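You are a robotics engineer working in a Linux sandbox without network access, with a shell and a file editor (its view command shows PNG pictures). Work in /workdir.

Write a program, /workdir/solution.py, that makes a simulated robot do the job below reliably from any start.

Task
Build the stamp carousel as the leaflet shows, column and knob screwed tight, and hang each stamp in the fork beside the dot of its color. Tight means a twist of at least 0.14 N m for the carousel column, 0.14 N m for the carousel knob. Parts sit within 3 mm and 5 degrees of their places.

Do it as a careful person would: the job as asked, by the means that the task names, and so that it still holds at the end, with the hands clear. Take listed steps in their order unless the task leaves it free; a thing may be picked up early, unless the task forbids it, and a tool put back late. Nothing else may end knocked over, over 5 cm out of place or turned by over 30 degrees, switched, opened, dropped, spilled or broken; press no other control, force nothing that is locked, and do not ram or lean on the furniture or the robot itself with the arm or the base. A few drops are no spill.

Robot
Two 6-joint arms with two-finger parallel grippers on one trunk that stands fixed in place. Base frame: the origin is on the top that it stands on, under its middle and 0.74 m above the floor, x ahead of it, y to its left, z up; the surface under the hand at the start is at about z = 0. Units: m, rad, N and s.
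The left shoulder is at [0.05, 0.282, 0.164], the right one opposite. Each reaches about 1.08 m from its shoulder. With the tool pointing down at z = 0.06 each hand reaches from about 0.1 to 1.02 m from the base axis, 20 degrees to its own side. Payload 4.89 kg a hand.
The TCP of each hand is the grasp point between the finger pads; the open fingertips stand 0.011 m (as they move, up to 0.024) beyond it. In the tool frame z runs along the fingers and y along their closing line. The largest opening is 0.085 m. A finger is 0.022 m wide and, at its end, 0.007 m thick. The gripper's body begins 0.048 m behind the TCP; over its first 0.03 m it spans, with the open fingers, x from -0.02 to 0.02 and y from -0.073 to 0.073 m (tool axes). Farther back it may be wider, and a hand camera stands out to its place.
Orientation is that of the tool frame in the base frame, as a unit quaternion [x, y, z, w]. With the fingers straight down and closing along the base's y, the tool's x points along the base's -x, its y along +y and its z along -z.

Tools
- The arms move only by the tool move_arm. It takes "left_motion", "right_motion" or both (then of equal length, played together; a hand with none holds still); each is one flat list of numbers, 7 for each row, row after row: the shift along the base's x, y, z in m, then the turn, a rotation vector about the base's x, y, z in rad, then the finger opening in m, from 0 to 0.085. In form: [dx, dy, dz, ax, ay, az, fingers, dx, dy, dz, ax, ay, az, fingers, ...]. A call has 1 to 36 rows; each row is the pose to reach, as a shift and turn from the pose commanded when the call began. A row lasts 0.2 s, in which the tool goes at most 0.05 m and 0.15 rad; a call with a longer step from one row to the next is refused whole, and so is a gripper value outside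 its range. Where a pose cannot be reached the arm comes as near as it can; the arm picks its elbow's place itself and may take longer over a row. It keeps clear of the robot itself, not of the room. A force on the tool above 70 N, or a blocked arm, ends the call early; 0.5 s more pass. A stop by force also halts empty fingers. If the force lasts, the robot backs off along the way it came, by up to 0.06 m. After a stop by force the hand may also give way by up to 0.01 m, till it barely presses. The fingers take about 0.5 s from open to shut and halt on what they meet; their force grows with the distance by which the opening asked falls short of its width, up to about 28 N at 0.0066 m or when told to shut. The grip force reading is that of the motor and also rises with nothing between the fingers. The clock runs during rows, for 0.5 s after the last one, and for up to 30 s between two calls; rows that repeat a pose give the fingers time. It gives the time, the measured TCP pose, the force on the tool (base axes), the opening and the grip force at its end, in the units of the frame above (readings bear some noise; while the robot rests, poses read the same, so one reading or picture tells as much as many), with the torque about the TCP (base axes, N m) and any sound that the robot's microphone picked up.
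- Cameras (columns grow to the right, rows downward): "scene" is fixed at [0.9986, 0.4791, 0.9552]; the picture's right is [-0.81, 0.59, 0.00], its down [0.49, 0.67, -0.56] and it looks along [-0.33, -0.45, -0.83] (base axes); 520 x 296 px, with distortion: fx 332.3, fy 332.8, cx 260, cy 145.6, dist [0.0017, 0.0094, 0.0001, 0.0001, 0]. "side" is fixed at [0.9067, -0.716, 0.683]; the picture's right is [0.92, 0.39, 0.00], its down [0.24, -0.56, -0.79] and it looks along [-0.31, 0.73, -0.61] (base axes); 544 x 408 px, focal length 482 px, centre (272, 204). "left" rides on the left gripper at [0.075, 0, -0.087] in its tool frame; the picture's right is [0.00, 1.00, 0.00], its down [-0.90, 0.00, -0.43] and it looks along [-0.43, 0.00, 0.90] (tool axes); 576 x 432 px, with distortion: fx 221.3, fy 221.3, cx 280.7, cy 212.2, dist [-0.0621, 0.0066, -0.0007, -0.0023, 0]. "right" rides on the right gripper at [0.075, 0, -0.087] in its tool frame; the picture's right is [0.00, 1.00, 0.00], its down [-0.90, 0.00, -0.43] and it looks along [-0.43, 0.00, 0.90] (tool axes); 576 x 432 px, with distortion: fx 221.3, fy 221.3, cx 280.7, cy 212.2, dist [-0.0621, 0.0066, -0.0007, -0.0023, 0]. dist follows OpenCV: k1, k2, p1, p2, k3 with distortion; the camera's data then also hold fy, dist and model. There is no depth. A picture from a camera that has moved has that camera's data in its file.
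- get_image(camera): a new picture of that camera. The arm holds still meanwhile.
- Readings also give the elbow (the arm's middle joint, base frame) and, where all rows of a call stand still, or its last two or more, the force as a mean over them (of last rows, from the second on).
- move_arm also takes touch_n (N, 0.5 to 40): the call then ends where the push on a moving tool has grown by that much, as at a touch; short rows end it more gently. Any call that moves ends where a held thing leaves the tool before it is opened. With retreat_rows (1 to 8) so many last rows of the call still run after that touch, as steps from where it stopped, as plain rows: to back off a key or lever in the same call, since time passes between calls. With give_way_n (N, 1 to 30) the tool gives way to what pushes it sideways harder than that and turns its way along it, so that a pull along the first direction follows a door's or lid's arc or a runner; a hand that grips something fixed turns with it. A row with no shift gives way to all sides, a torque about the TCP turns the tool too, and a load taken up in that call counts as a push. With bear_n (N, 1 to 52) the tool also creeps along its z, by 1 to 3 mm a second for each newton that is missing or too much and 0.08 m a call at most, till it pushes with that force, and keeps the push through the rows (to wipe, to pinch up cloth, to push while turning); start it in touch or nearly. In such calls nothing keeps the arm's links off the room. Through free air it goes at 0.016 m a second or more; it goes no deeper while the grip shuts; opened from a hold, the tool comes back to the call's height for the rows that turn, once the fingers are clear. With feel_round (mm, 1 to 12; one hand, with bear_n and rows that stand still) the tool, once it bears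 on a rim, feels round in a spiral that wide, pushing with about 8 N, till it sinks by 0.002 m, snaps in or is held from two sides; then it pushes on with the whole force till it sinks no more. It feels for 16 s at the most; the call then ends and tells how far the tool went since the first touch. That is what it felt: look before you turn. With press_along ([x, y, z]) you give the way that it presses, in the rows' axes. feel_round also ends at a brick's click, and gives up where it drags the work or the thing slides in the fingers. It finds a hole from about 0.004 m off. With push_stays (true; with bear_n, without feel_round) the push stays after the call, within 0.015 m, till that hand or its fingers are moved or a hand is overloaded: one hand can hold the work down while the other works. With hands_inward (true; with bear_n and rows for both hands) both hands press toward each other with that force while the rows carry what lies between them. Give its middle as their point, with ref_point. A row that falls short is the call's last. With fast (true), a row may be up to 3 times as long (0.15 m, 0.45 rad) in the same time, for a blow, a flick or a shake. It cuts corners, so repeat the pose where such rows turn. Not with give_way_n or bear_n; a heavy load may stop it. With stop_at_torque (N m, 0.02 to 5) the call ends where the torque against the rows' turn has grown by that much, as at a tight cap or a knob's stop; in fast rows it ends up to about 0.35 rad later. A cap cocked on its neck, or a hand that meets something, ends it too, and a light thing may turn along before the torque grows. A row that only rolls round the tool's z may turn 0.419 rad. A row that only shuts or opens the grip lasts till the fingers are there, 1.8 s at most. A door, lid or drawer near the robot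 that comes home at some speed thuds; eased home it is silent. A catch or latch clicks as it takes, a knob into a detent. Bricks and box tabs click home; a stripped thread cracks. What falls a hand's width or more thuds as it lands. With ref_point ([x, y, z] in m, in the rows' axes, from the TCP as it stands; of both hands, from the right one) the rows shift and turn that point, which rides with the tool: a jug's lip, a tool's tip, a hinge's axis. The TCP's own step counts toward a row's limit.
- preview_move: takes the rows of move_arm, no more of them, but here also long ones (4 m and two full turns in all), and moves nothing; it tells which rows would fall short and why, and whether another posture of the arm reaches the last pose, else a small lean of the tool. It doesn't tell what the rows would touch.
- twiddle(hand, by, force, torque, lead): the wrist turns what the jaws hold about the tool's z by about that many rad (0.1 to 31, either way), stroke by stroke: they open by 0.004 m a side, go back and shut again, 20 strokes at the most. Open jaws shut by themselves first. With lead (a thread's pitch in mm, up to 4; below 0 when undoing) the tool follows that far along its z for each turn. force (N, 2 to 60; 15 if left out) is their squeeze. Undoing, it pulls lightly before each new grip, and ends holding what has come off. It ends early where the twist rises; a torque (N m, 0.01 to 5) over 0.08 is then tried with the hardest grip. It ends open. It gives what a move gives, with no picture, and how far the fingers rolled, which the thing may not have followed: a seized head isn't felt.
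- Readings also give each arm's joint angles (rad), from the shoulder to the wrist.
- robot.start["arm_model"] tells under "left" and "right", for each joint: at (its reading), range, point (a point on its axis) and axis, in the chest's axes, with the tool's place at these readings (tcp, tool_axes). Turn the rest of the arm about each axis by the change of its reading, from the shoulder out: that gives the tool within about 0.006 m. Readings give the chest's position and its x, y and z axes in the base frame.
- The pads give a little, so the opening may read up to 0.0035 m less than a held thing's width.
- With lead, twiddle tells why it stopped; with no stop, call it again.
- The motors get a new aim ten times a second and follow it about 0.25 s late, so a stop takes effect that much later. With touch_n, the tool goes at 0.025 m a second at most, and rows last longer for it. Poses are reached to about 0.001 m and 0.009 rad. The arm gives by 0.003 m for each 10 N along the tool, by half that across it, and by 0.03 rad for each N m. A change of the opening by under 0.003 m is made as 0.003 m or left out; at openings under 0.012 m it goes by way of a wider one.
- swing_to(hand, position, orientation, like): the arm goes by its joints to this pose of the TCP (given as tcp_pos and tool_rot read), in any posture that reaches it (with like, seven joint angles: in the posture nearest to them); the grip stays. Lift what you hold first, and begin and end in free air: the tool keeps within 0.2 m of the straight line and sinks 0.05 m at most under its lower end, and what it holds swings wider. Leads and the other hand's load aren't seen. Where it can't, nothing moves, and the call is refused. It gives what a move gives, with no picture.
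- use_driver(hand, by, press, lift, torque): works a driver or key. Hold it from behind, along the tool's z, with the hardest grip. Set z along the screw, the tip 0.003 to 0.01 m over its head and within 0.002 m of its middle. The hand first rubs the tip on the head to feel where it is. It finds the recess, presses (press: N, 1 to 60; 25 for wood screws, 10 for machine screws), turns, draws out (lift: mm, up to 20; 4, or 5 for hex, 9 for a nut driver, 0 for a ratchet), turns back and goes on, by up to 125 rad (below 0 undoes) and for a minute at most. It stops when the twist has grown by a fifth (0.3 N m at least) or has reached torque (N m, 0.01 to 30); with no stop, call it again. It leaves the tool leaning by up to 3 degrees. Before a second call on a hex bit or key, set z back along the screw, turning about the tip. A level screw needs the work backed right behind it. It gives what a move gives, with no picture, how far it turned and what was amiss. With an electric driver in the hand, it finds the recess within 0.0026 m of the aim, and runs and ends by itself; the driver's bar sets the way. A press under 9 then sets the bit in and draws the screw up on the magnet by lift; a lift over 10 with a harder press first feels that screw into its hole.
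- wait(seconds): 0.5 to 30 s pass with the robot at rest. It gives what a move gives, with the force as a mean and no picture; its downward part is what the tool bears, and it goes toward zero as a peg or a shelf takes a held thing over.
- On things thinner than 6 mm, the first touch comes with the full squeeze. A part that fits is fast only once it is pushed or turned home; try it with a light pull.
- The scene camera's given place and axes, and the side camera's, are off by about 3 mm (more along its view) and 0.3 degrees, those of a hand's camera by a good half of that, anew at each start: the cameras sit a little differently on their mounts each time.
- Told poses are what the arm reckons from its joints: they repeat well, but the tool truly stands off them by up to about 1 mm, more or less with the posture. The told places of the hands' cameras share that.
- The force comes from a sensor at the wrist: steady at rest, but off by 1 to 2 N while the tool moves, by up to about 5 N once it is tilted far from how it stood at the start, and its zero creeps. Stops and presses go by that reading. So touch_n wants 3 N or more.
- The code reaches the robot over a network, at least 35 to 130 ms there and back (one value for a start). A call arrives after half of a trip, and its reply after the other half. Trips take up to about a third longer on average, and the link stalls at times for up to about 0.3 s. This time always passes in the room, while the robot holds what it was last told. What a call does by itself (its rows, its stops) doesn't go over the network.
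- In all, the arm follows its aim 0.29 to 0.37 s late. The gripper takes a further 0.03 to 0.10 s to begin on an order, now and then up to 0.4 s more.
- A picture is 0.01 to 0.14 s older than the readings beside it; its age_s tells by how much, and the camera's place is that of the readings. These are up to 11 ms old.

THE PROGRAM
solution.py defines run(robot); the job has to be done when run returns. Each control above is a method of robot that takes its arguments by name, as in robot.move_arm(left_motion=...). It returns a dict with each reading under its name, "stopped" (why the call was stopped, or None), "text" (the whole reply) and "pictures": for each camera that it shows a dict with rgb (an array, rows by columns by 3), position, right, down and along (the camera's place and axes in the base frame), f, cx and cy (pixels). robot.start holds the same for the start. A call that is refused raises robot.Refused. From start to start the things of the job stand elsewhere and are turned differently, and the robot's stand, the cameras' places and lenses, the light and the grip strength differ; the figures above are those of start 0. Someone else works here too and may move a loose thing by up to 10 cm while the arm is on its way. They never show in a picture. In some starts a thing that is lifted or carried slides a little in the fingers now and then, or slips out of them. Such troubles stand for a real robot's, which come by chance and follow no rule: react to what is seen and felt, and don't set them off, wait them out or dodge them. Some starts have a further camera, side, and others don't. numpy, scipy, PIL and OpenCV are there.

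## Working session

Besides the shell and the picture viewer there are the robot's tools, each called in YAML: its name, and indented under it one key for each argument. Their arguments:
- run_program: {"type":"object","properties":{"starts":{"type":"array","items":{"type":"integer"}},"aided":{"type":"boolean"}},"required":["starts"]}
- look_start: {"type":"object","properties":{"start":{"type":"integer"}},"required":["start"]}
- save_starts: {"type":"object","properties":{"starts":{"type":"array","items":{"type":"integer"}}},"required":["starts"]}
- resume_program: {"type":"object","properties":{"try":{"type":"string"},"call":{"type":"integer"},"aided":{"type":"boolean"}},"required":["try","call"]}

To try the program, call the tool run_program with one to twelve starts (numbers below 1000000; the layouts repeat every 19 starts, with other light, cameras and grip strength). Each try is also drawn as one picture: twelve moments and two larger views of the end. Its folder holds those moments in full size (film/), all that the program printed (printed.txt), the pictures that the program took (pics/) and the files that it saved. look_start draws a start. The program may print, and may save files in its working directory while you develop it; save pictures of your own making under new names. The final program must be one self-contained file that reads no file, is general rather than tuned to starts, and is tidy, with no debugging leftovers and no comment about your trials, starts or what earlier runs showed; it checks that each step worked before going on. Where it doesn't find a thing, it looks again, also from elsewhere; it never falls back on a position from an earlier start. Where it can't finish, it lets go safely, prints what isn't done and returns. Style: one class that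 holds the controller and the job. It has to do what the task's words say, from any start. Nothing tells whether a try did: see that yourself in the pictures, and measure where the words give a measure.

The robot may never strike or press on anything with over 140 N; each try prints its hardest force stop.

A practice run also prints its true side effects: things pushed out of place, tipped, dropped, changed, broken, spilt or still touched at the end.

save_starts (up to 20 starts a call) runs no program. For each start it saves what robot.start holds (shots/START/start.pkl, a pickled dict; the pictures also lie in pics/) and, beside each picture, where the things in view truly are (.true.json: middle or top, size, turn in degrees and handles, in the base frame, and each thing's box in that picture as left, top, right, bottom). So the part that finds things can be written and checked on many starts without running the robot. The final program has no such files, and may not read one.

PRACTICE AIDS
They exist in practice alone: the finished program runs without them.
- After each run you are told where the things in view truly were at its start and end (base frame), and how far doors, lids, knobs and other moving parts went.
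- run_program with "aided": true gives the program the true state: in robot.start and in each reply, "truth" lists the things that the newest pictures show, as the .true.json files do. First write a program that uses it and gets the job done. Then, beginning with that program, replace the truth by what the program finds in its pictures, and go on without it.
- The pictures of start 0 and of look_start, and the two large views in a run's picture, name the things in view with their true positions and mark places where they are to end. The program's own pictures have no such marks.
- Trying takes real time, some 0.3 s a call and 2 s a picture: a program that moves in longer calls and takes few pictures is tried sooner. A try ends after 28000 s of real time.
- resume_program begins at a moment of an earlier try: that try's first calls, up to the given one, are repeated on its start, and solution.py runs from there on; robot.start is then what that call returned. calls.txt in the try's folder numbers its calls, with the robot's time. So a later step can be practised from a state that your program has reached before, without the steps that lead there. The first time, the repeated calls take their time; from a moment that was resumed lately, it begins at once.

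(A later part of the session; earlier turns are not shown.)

View /tmp/m.png

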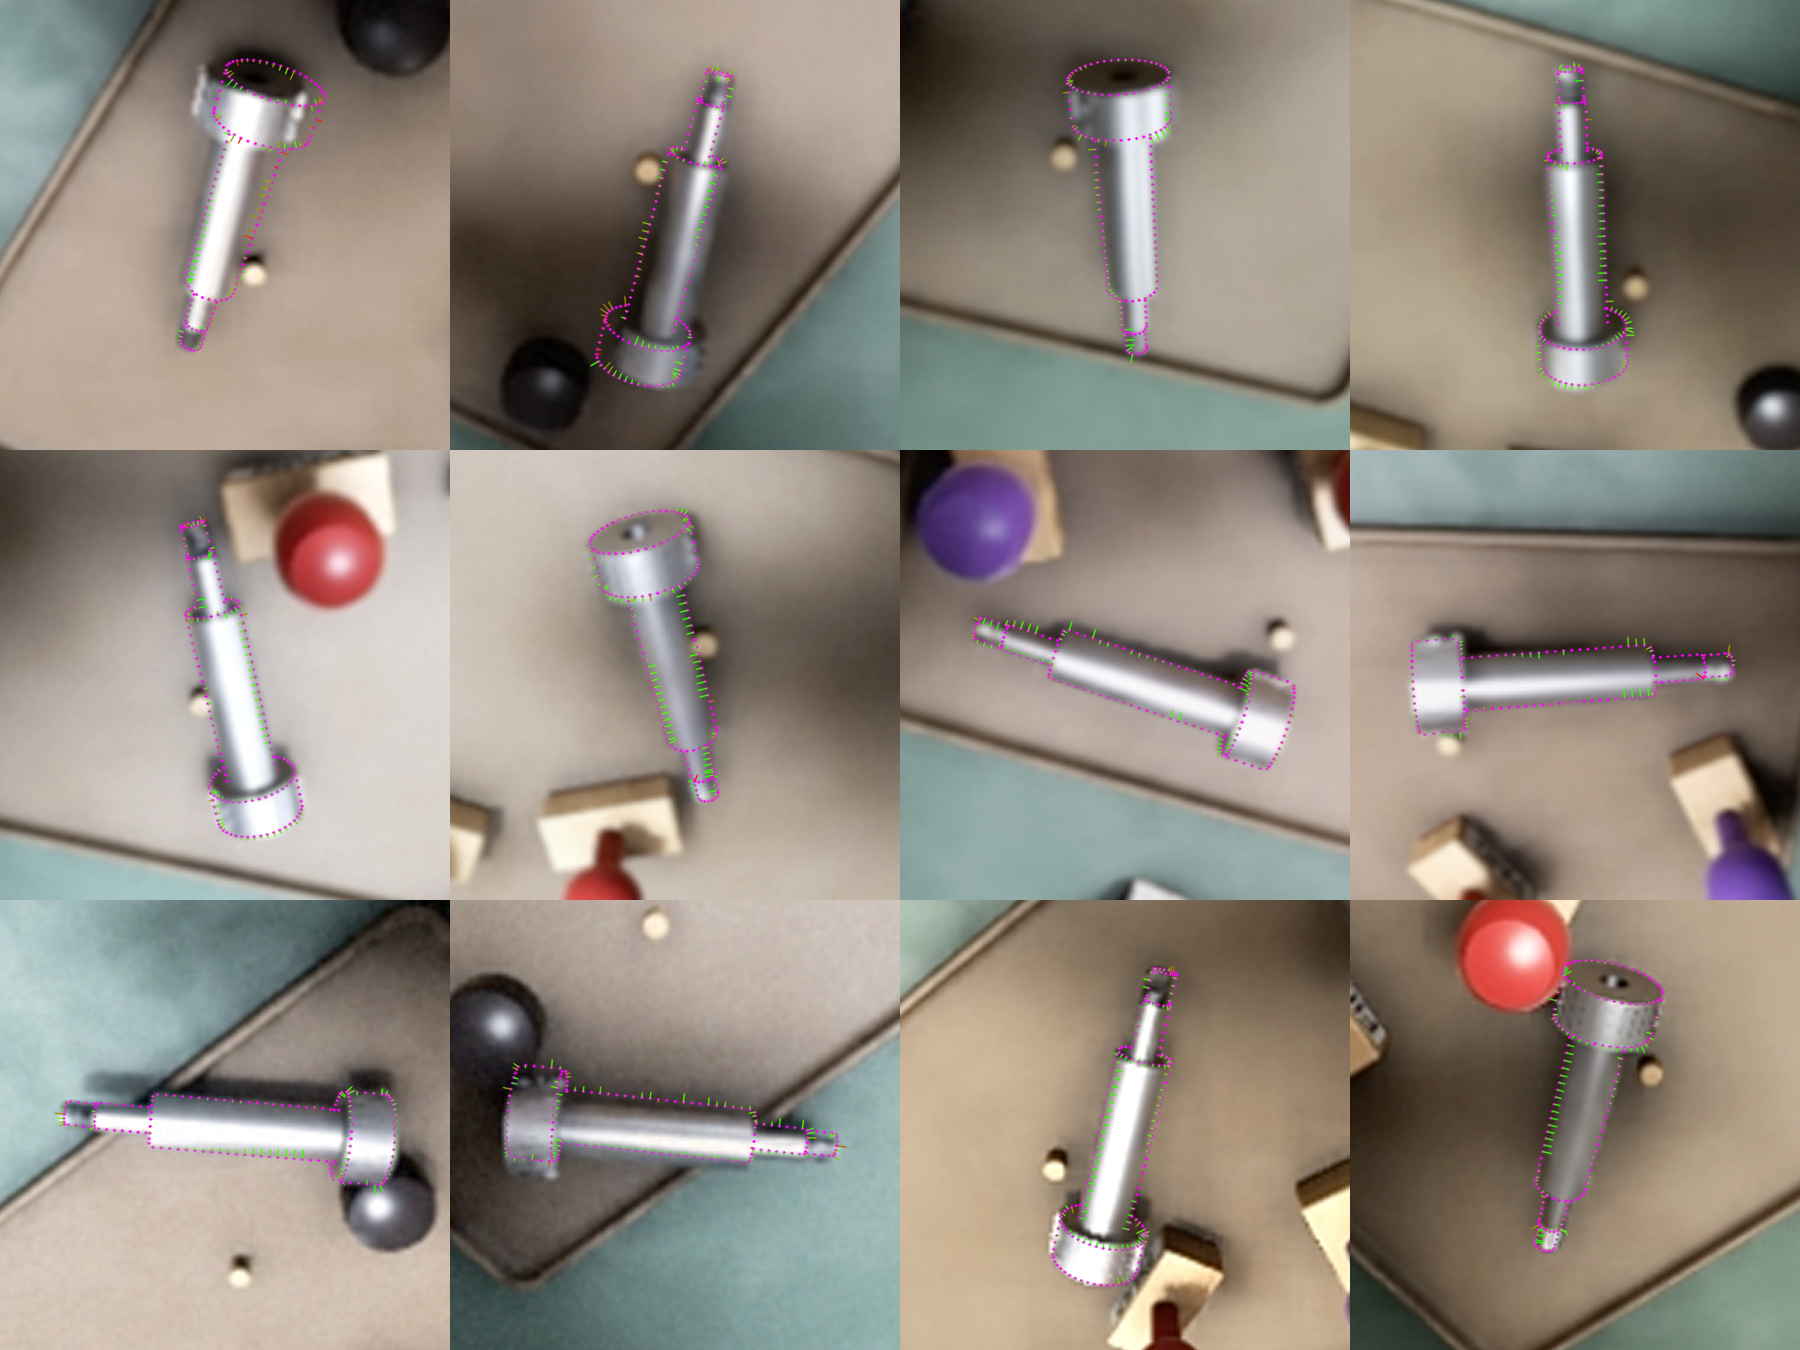

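```bash
cd /workdir && ls -la . src dev && cat build.sh && cat src/00_head.py src/05_class.py src/10_shapes.py
```

```text
.:
total 88
drwxr-xr-x  9 agent agent  4096 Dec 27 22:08 .
drwxr-xr-x 22 root  root   4096 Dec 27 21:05 ..
drwxr-xr-x  2 agent agent  4096 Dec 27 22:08 __pycache__
-rwxr-xr-x  1 agent agent   250 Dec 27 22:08 build.sh
drwxr-xr-x  2 agent agent  4096 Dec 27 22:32 dev
drwxr-xr-x  2 agent agent  4096 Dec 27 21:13 pics
drwxr-xr-x 31 agent agent  4096 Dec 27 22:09 runs
drwxr-xr-x 21 agent agent  4096 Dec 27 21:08 shots
-rw-r--r--  1 agent agent 35344 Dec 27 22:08 solution.py
drwxr-xr-x  2 agent agent  4096 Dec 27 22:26 src
drwxr-xr-x  3 agent agent  4096 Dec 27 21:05 start0
-rw-r--r--  1 agent agent   607 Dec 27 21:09 tab.py

dev:
total 84
drwxr-xr-x 2 agent agent 4096 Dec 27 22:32 .
drwxr-xr-x 9 agent agent 4096 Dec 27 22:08 ..
-rw-r--r-- 1 agent agent 2391 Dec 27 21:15 base.py
-rw-r--r-- 1 agent agent 1999 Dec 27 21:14 cam.py
-rw-r--r-- 1 agent agent 2404 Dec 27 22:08 exp1.py
-rw-r--r-- 1 agent agent 1193 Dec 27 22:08 hooks.py
-rw-r--r-- 1 agent agent 4901 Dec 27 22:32 lib.py
-rw-r--r-- 1 agent agent 1273 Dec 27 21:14 m1.py
-rw-r--r-- 1 agent agent  395 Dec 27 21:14 m2.py
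-rw-r--r-- 1 agent agent  913 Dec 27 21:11 mont.py
-rw-r--r-- 1 agent agent 1532 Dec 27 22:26 t1.py
-rw-r--r-- 1 agent agent  920 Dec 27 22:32 t10.py
-rw-r--r-- 1 agent agent 1075 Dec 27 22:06 t2.py
-rw-r--r-- 1 agent agent  358 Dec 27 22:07 t3.py
-rw-r--r-- 1 agent agent  731 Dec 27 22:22 t4.py
-rw-r--r-- 1 agent agent 1429 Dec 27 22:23 t5.py
-rw-r--r-- 1 agent agent  332 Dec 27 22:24 t6.py
-rw-r--r-- 1 agent agent 1092 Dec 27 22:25 t7.py
-rw-r--r-- 1 agent agent  470 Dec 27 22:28 t8.py
-rw-r--r-- 1 agent agent 1097 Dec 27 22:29 t9.py

src:
total 56
drwxr-xr-x 2 agent agent  4096 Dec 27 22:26 .
drwxr-xr-x 9 agent agent  4096 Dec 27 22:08 ..
-rw-r--r-- 1 agent agent  1458 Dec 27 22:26 00_head.py
-rw-r--r-- 1 agent agent   646 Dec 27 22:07 05_class.py
-rw-r--r-- 1 agent agent  8575 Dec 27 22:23 10_shapes.py
-rw-r--r-- 1 agent agent 13395 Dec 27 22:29 20_vision.py
-rw-r--r-- 1 agent agent  9773 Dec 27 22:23 30_motion.py
#!/bin/bash
# build.sh [dev files...] : without arguments builds the final program
cd /workdir
if [ $# -eq 0 ]; then cat src/[0-9]*.py > solution.py; else cat src/[0-8]*.py "$@" > solution.py; fi
python -m py_compile solution.py && wc -l solution.py
"""Builds the stamp carousel and hangs each stamp in the fork beside the dot of its colour.

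Poses are 4 x 4 matrices in the base frame. A stance is a pose of the tool written as
(x, y, z, yaw, tilt): at yaw 0 the hand's camera looks ahead, and a positive tilt leans
the hand forward, so that its camera comes on top.
"""
import itertools
from types import SimpleNamespace

import cv2
import numpy as np
from scipy.optimize import linear_sum_assignment
from scipy.spatial.transform import Rotation

MM = 0.001
DEG = np.pi / 180
UP = np.array([0.0, 0.0, 1.0])
HANDS = ("left", "right")

# The leaflet: the dots round the wheel (counter-clockwise from above) and the order of hanging.
FORKS = ("yellow", "green", "white", "orange", "purple", "black", "red", "blue")
HANGING_ORDER = ("red", "yellow", "white", "purple", "blue", "green", "orange", "black")

# The round portions of the parts, as (radius, height) in mm from the bottom up.
PROFILES = {
    "foot": [(65.7, 0), (65.7, 8.5), (48, 14), (16, 20), (3.3, 20), (3.3, 31)],
    "column": [(14, 0), (14, 13), (8, 13), (8, 71), (3.9, 71), (3.9, 87.5), (3.5, 87.5), (3.5, 96.5)],
    "wheel": [(14, 4), (14, 16)],
    "knob": [(15, 0), (15, 14), (12, 18), (6, 20)],
    "stamp": [(4.5, 18), (4.5, 42), (11.5, 47), (12, 53), (11.5, 60), (8.5, 66), (4, 68)],
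}
TRAY_FLOOR = 0.004
WIDE_OPEN = 0.085
SHOULDER = (0.06, 0.42, 0.163)
OPPONENTS = np.float32([[1 / 3, 1.2, 0.5], [1 / 3, -1.2, 0.5], [1 / 3, 0, -1]])


class CarouselJob:
    """Finds the parts with the hands' cameras, builds the carousel and hangs the stamps."""

    def __init__(self, robot):
        self.robot = robot
        self.shapes = {kind: self.make_shape(kind) for kind in (*PROFILES, "tray", "leaflet")}
        self.things = {}
        self.mount_error = {}
        self.held = self.holder = self.grip = None
        self.state = robot.start
        self.fingers = {hand: WIDE_OPEN for hand in HANDS}

    @staticmethod
    def fingertip(opening):
        """How far the fingertips stand beyond the TCP."""
        return np.sqrt(0.0575 ** 2 - (opening / 2 - 0.0055) ** 2) - 0.033

    # ------------------------------------------------------------------ geometry

    @staticmethod
    def pose(position=(0, 0, 0), turn=(0, 0, 0)):
        """The pose with this position and rotation vector."""
        pose = np.eye(4)
        pose[:3, :3] = Rotation.from_rotvec(turn).as_matrix()
        pose[:3, 3] = position
        return pose

    @staticmethod
    def apply(pose, points):
        return np.asarray(points) @ pose[:3, :3].T + pose[:3, 3]

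    @staticmethod
    def unit(vectors):
        return vectors / (np.linalg.norm(vectors, axis=-1, keepdims=True) + 1e-12)

    @staticmethod
    def wrap(angle, period=2 * np.pi):
        return (angle + period / 2) % period - period / 2

    @staticmethod
    def heading(angle):
        """The level unit vector (or vectors) at this angle from the base's x."""
        return np.stack([np.cos(angle), np.sin(angle), np.zeros_like(angle)], -1)

    @staticmethod
    def bearing(vector):
        return np.arctan2(vector[..., 1], vector[..., 0])

    # ------------------------------------------------------------------ shapes of the things
    # An edge is a row (point, tangent, normal of one face, normal of the other, crease or not).
    # A solid is (centre, half sizes, round or not, rotation vector). Both are written in mm.

    def ring_edges(self, centre, radius, normals=((0, 1), (0, 1)), crease=True):
        """A level circle between two faces, whose normals are given as (outward, upward)."""
        count = int(np.clip(radius * 3, 16, 120))
        out = self.heading(np.arange(count) * 2 * np.pi / count)
        faces = [outward * out + upward * UP for outward, upward in normals]
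        return np.c_[centre + radius * out, np.cross(UP, out), *faces, np.full(count, crease)]

    def line_edges(self, start, end, normals, crease=True, spacing=2.5):
        start, end = np.array(start, float), np.array(end, float)
        count = max(1, round(np.linalg.norm(end - start) / spacing))
        points = start + np.outer((np.arange(count) + 0.5) / count, end - start)
        return np.c_[points, np.tile(np.r_[self.unit(end - start), *normals, crease], (count, 1))]

    def prism_edges(self, corners, extent, spacing=2.5):
        """The edges of a convex polygon that is drawn out along a vector."""
        corners, extent = np.array(corners, float), np.array(extent, float)
        axis, following = self.unit(extent), np.roll(corners, -1, 0)
        sides = self.unit(np.cross(following - corners, axis))
        edges = []
        for a, b, side, before in zip(corners, following, sides, np.roll(sides, 1, 0)):
            edges += [self.line_edges(a, b, (side, -axis), spacing=spacing),
                      self.line_edges(a + extent, b + extent, (side, axis), spacing=spacing),
                      self.line_edges(a, a + extent, (side, before), spacing=spacing)]
        return edges

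    def lathe(self, profile):
        """The edges and solids of a body of revolution."""
        outline = np.array([(0, profile[0][1]), *profile, (0, profile[-1][1])], float)
        normals = self.unit(np.diff(outline, axis=0)[:, ::-1] * (1, -1))
        edges, solids = [], []
        for (radius, z), below, above in zip(profile, normals, normals[1:]):
            if below[0] * above[1] > below[1] * above[0]:
                edges.append(self.ring_edges(z * UP, radius, (below, above), below @ above < 0.45))
        half_step = np.pi / 32
        for (r0, z0), (r1, z1), (outward, upward) in zip(profile, profile[1:], normals[1:]):
            if z1 == z0:
                continue
            solids.append(((0, 0, (z0 + z1) / 2), ((r0 + r1) / 2, (r0 + r1) / 2, (z1 - z0) / 2), True, (0, 0, 0)))
            for angle in np.arange(32) * 2 * half_step:
                out = self.heading(angle)
                faces = [outward * self.heading(angle + s * half_step) + upward * UP for s in (-1, 1)]
                edges.append(self.line_edges(r0 * out + z0 * UP, r1 * out + z1 * UP, faces, crease=False))
        return edges, solids

    def make_shape(self, kind):
        edges, solids = self.lathe(PROFILES[kind]) if kind in PROFILES else ([], [])
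        level, top = (0, 0, 0), (UP, UP)
        if kind == "stamp":
            edges += self.prism_edges([(-22, -12, 0), (22, -12, 0), (22, 12, 0), (-22, 12, 0)], 18 * UP)
            solids.append(((0, 0, 9), (22, 12, 9), False, level))
        elif kind == "wheel":
            solids.append(((0, 0, 2), (52, 52, 2), True, level))
            edges.append(self.ring_edges(16 * UP, 4.4))
            rim = self.ring_edges(4 * UP, 52)
            edges.append(rim[abs(self.wrap(self.bearing(rim), 45 * DEG)) > 16 * DEG])
            for angle in np.arange(8) * 45 * DEG:
                fork = self.pose(4 * UP, angle * UP)
                edges.append(self.ring_edges(self.apply(fork, (39, 0, 0)), 9))
                edges.append(self.line_edges(*self.apply(fork, [(60.5, -5, 0), (60.5, 5, 0)]), top))
                for side in (-1, 1):
                    for y, start in ((6, 62), (12.5, 53)):
                        edges.append(self.line_edges(*self.apply(fork, [(start, side * y, 0), (78, side * y, 0)]), top))
                    solids.append((self.apply(fork, (68, side * 9.25, -1)), (18, 3.25, 3), False, angle * UP))
        elif kind == "tray":
            for s in (-1, 1):
                edges += [self.line_edges((s * 120, -135, 9), (s * 120, 135, 9), top, spacing=10),
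                          self.line_edges((-110, s * 145, 9), (110, s * 145, 9), top, spacing=10)]
                solids += [((s * 117, 0, 5), (3, 145, 5), False, level), ((0, s * 142, 5), (120, 3, 5), False, level),
                           ((0, s * 75, 6.5), (3.5, 3.5, 6.5), True, level)]
        elif kind == "leaflet":
            corners = np.array([(-210, -96, 1), (210, -96, 1), (210, 56, 265), (-210, 56, 265)])
            face = self.unit(np.cross((1, 0, 0), corners[2] - corners[1]))
            edges += [self.line_edges(a, b, (face, face), spacing=12) for a, b in zip(corners, np.roll(corners, -1, 0))]
            solids += [((0, -19, 132), (210, 1, 152), False, (-30 * DEG, 0, 0)), ((0, 0, 1), (210, 96, 1), False, level)]
        edges = np.vstack(edges)
        points = edges[:, :3] * MM
        centres, halves, rounded, turns = (np.array(column, float) for column in zip(*solids))
        middle = (points.min(0) + points.max(0)) / 2
        return SimpleNamespace(
            points=points, tangents=edges[:, 3:6], normals=edges[:, 6:12].reshape(-1, 2, 3), creases=edges[:, 12] > 0,
            centres=centres * MM, halves=halves * MM, rounded=rounded > 0, turns=Rotation.from_rotvec(turns).as_matrix(),
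            middle=middle, extent=points.max(0) - middle, radius=np.linalg.norm(points - middle, axis=1).max(),
            hull=points[np.unique(np.round(points / 0.009), axis=0, return_index=True)[1]])

    def in_solids(self, kind, pose, points):
        """These points in the frame of each solid of a thing."""
        shape = self.shapes[kind]
        local = (points - pose[:3, 3]) @ pose[:3, :3]
        return np.einsum("nki,kij->nkj", local[:, None] - shape.centres, shape.turns)

    def distances(self, kind, pose, points):
        """How far each point lies outside a thing."""
        shape = self.shapes[kind]
        corner = np.where(shape.rounded, shape.halves[:, 0], 0)
        excess = abs(self.in_solids(kind, pose, points)) - shape.halves
        flat = excess[..., :2] + corner[:, None]
        across = np.linalg.norm(np.maximum(flat, 0), axis=-1) + np.minimum(flat.max(-1), 0) - corner
        both = np.stack([across, excess[..., 2]], -1)
        return (np.linalg.norm(np.maximum(both, 0), axis=-1) + np.minimum(both.max(-1), 0)).min(1)

    def hides(self, kind, pose, points, eye, margin):
        """Which points a thing, grown by a margin, hides from an eye."""
        shape = self.shapes[kind]
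        start = self.in_solids(kind, pose, points)
        ray = self.in_solids(kind, pose, eye[None]) - start + 1e-9
        halves = np.maximum(shape.halves + margin, 1e-4)
        radius = np.where(shape.rounded, halves[:, 0], 1.0)
        ends = np.stack([(-halves - start) / ray, (halves - start) / ray])
        a, b = (ray[..., :2] ** 2).sum(-1), (ray * start)[..., :2].sum(-1)
        root = np.sqrt(np.maximum(b * b - a * ((start[..., :2] ** 2).sum(-1) - radius ** 2), 0))
        enter = np.maximum(ends.min(0).max(-1), (-b - root) / a)
        leave = np.minimum(ends.max(0).min(-1), (-b + root) / a)
        return ((enter > 0) & (enter < leave) & (enter < 1)).any(1)
```

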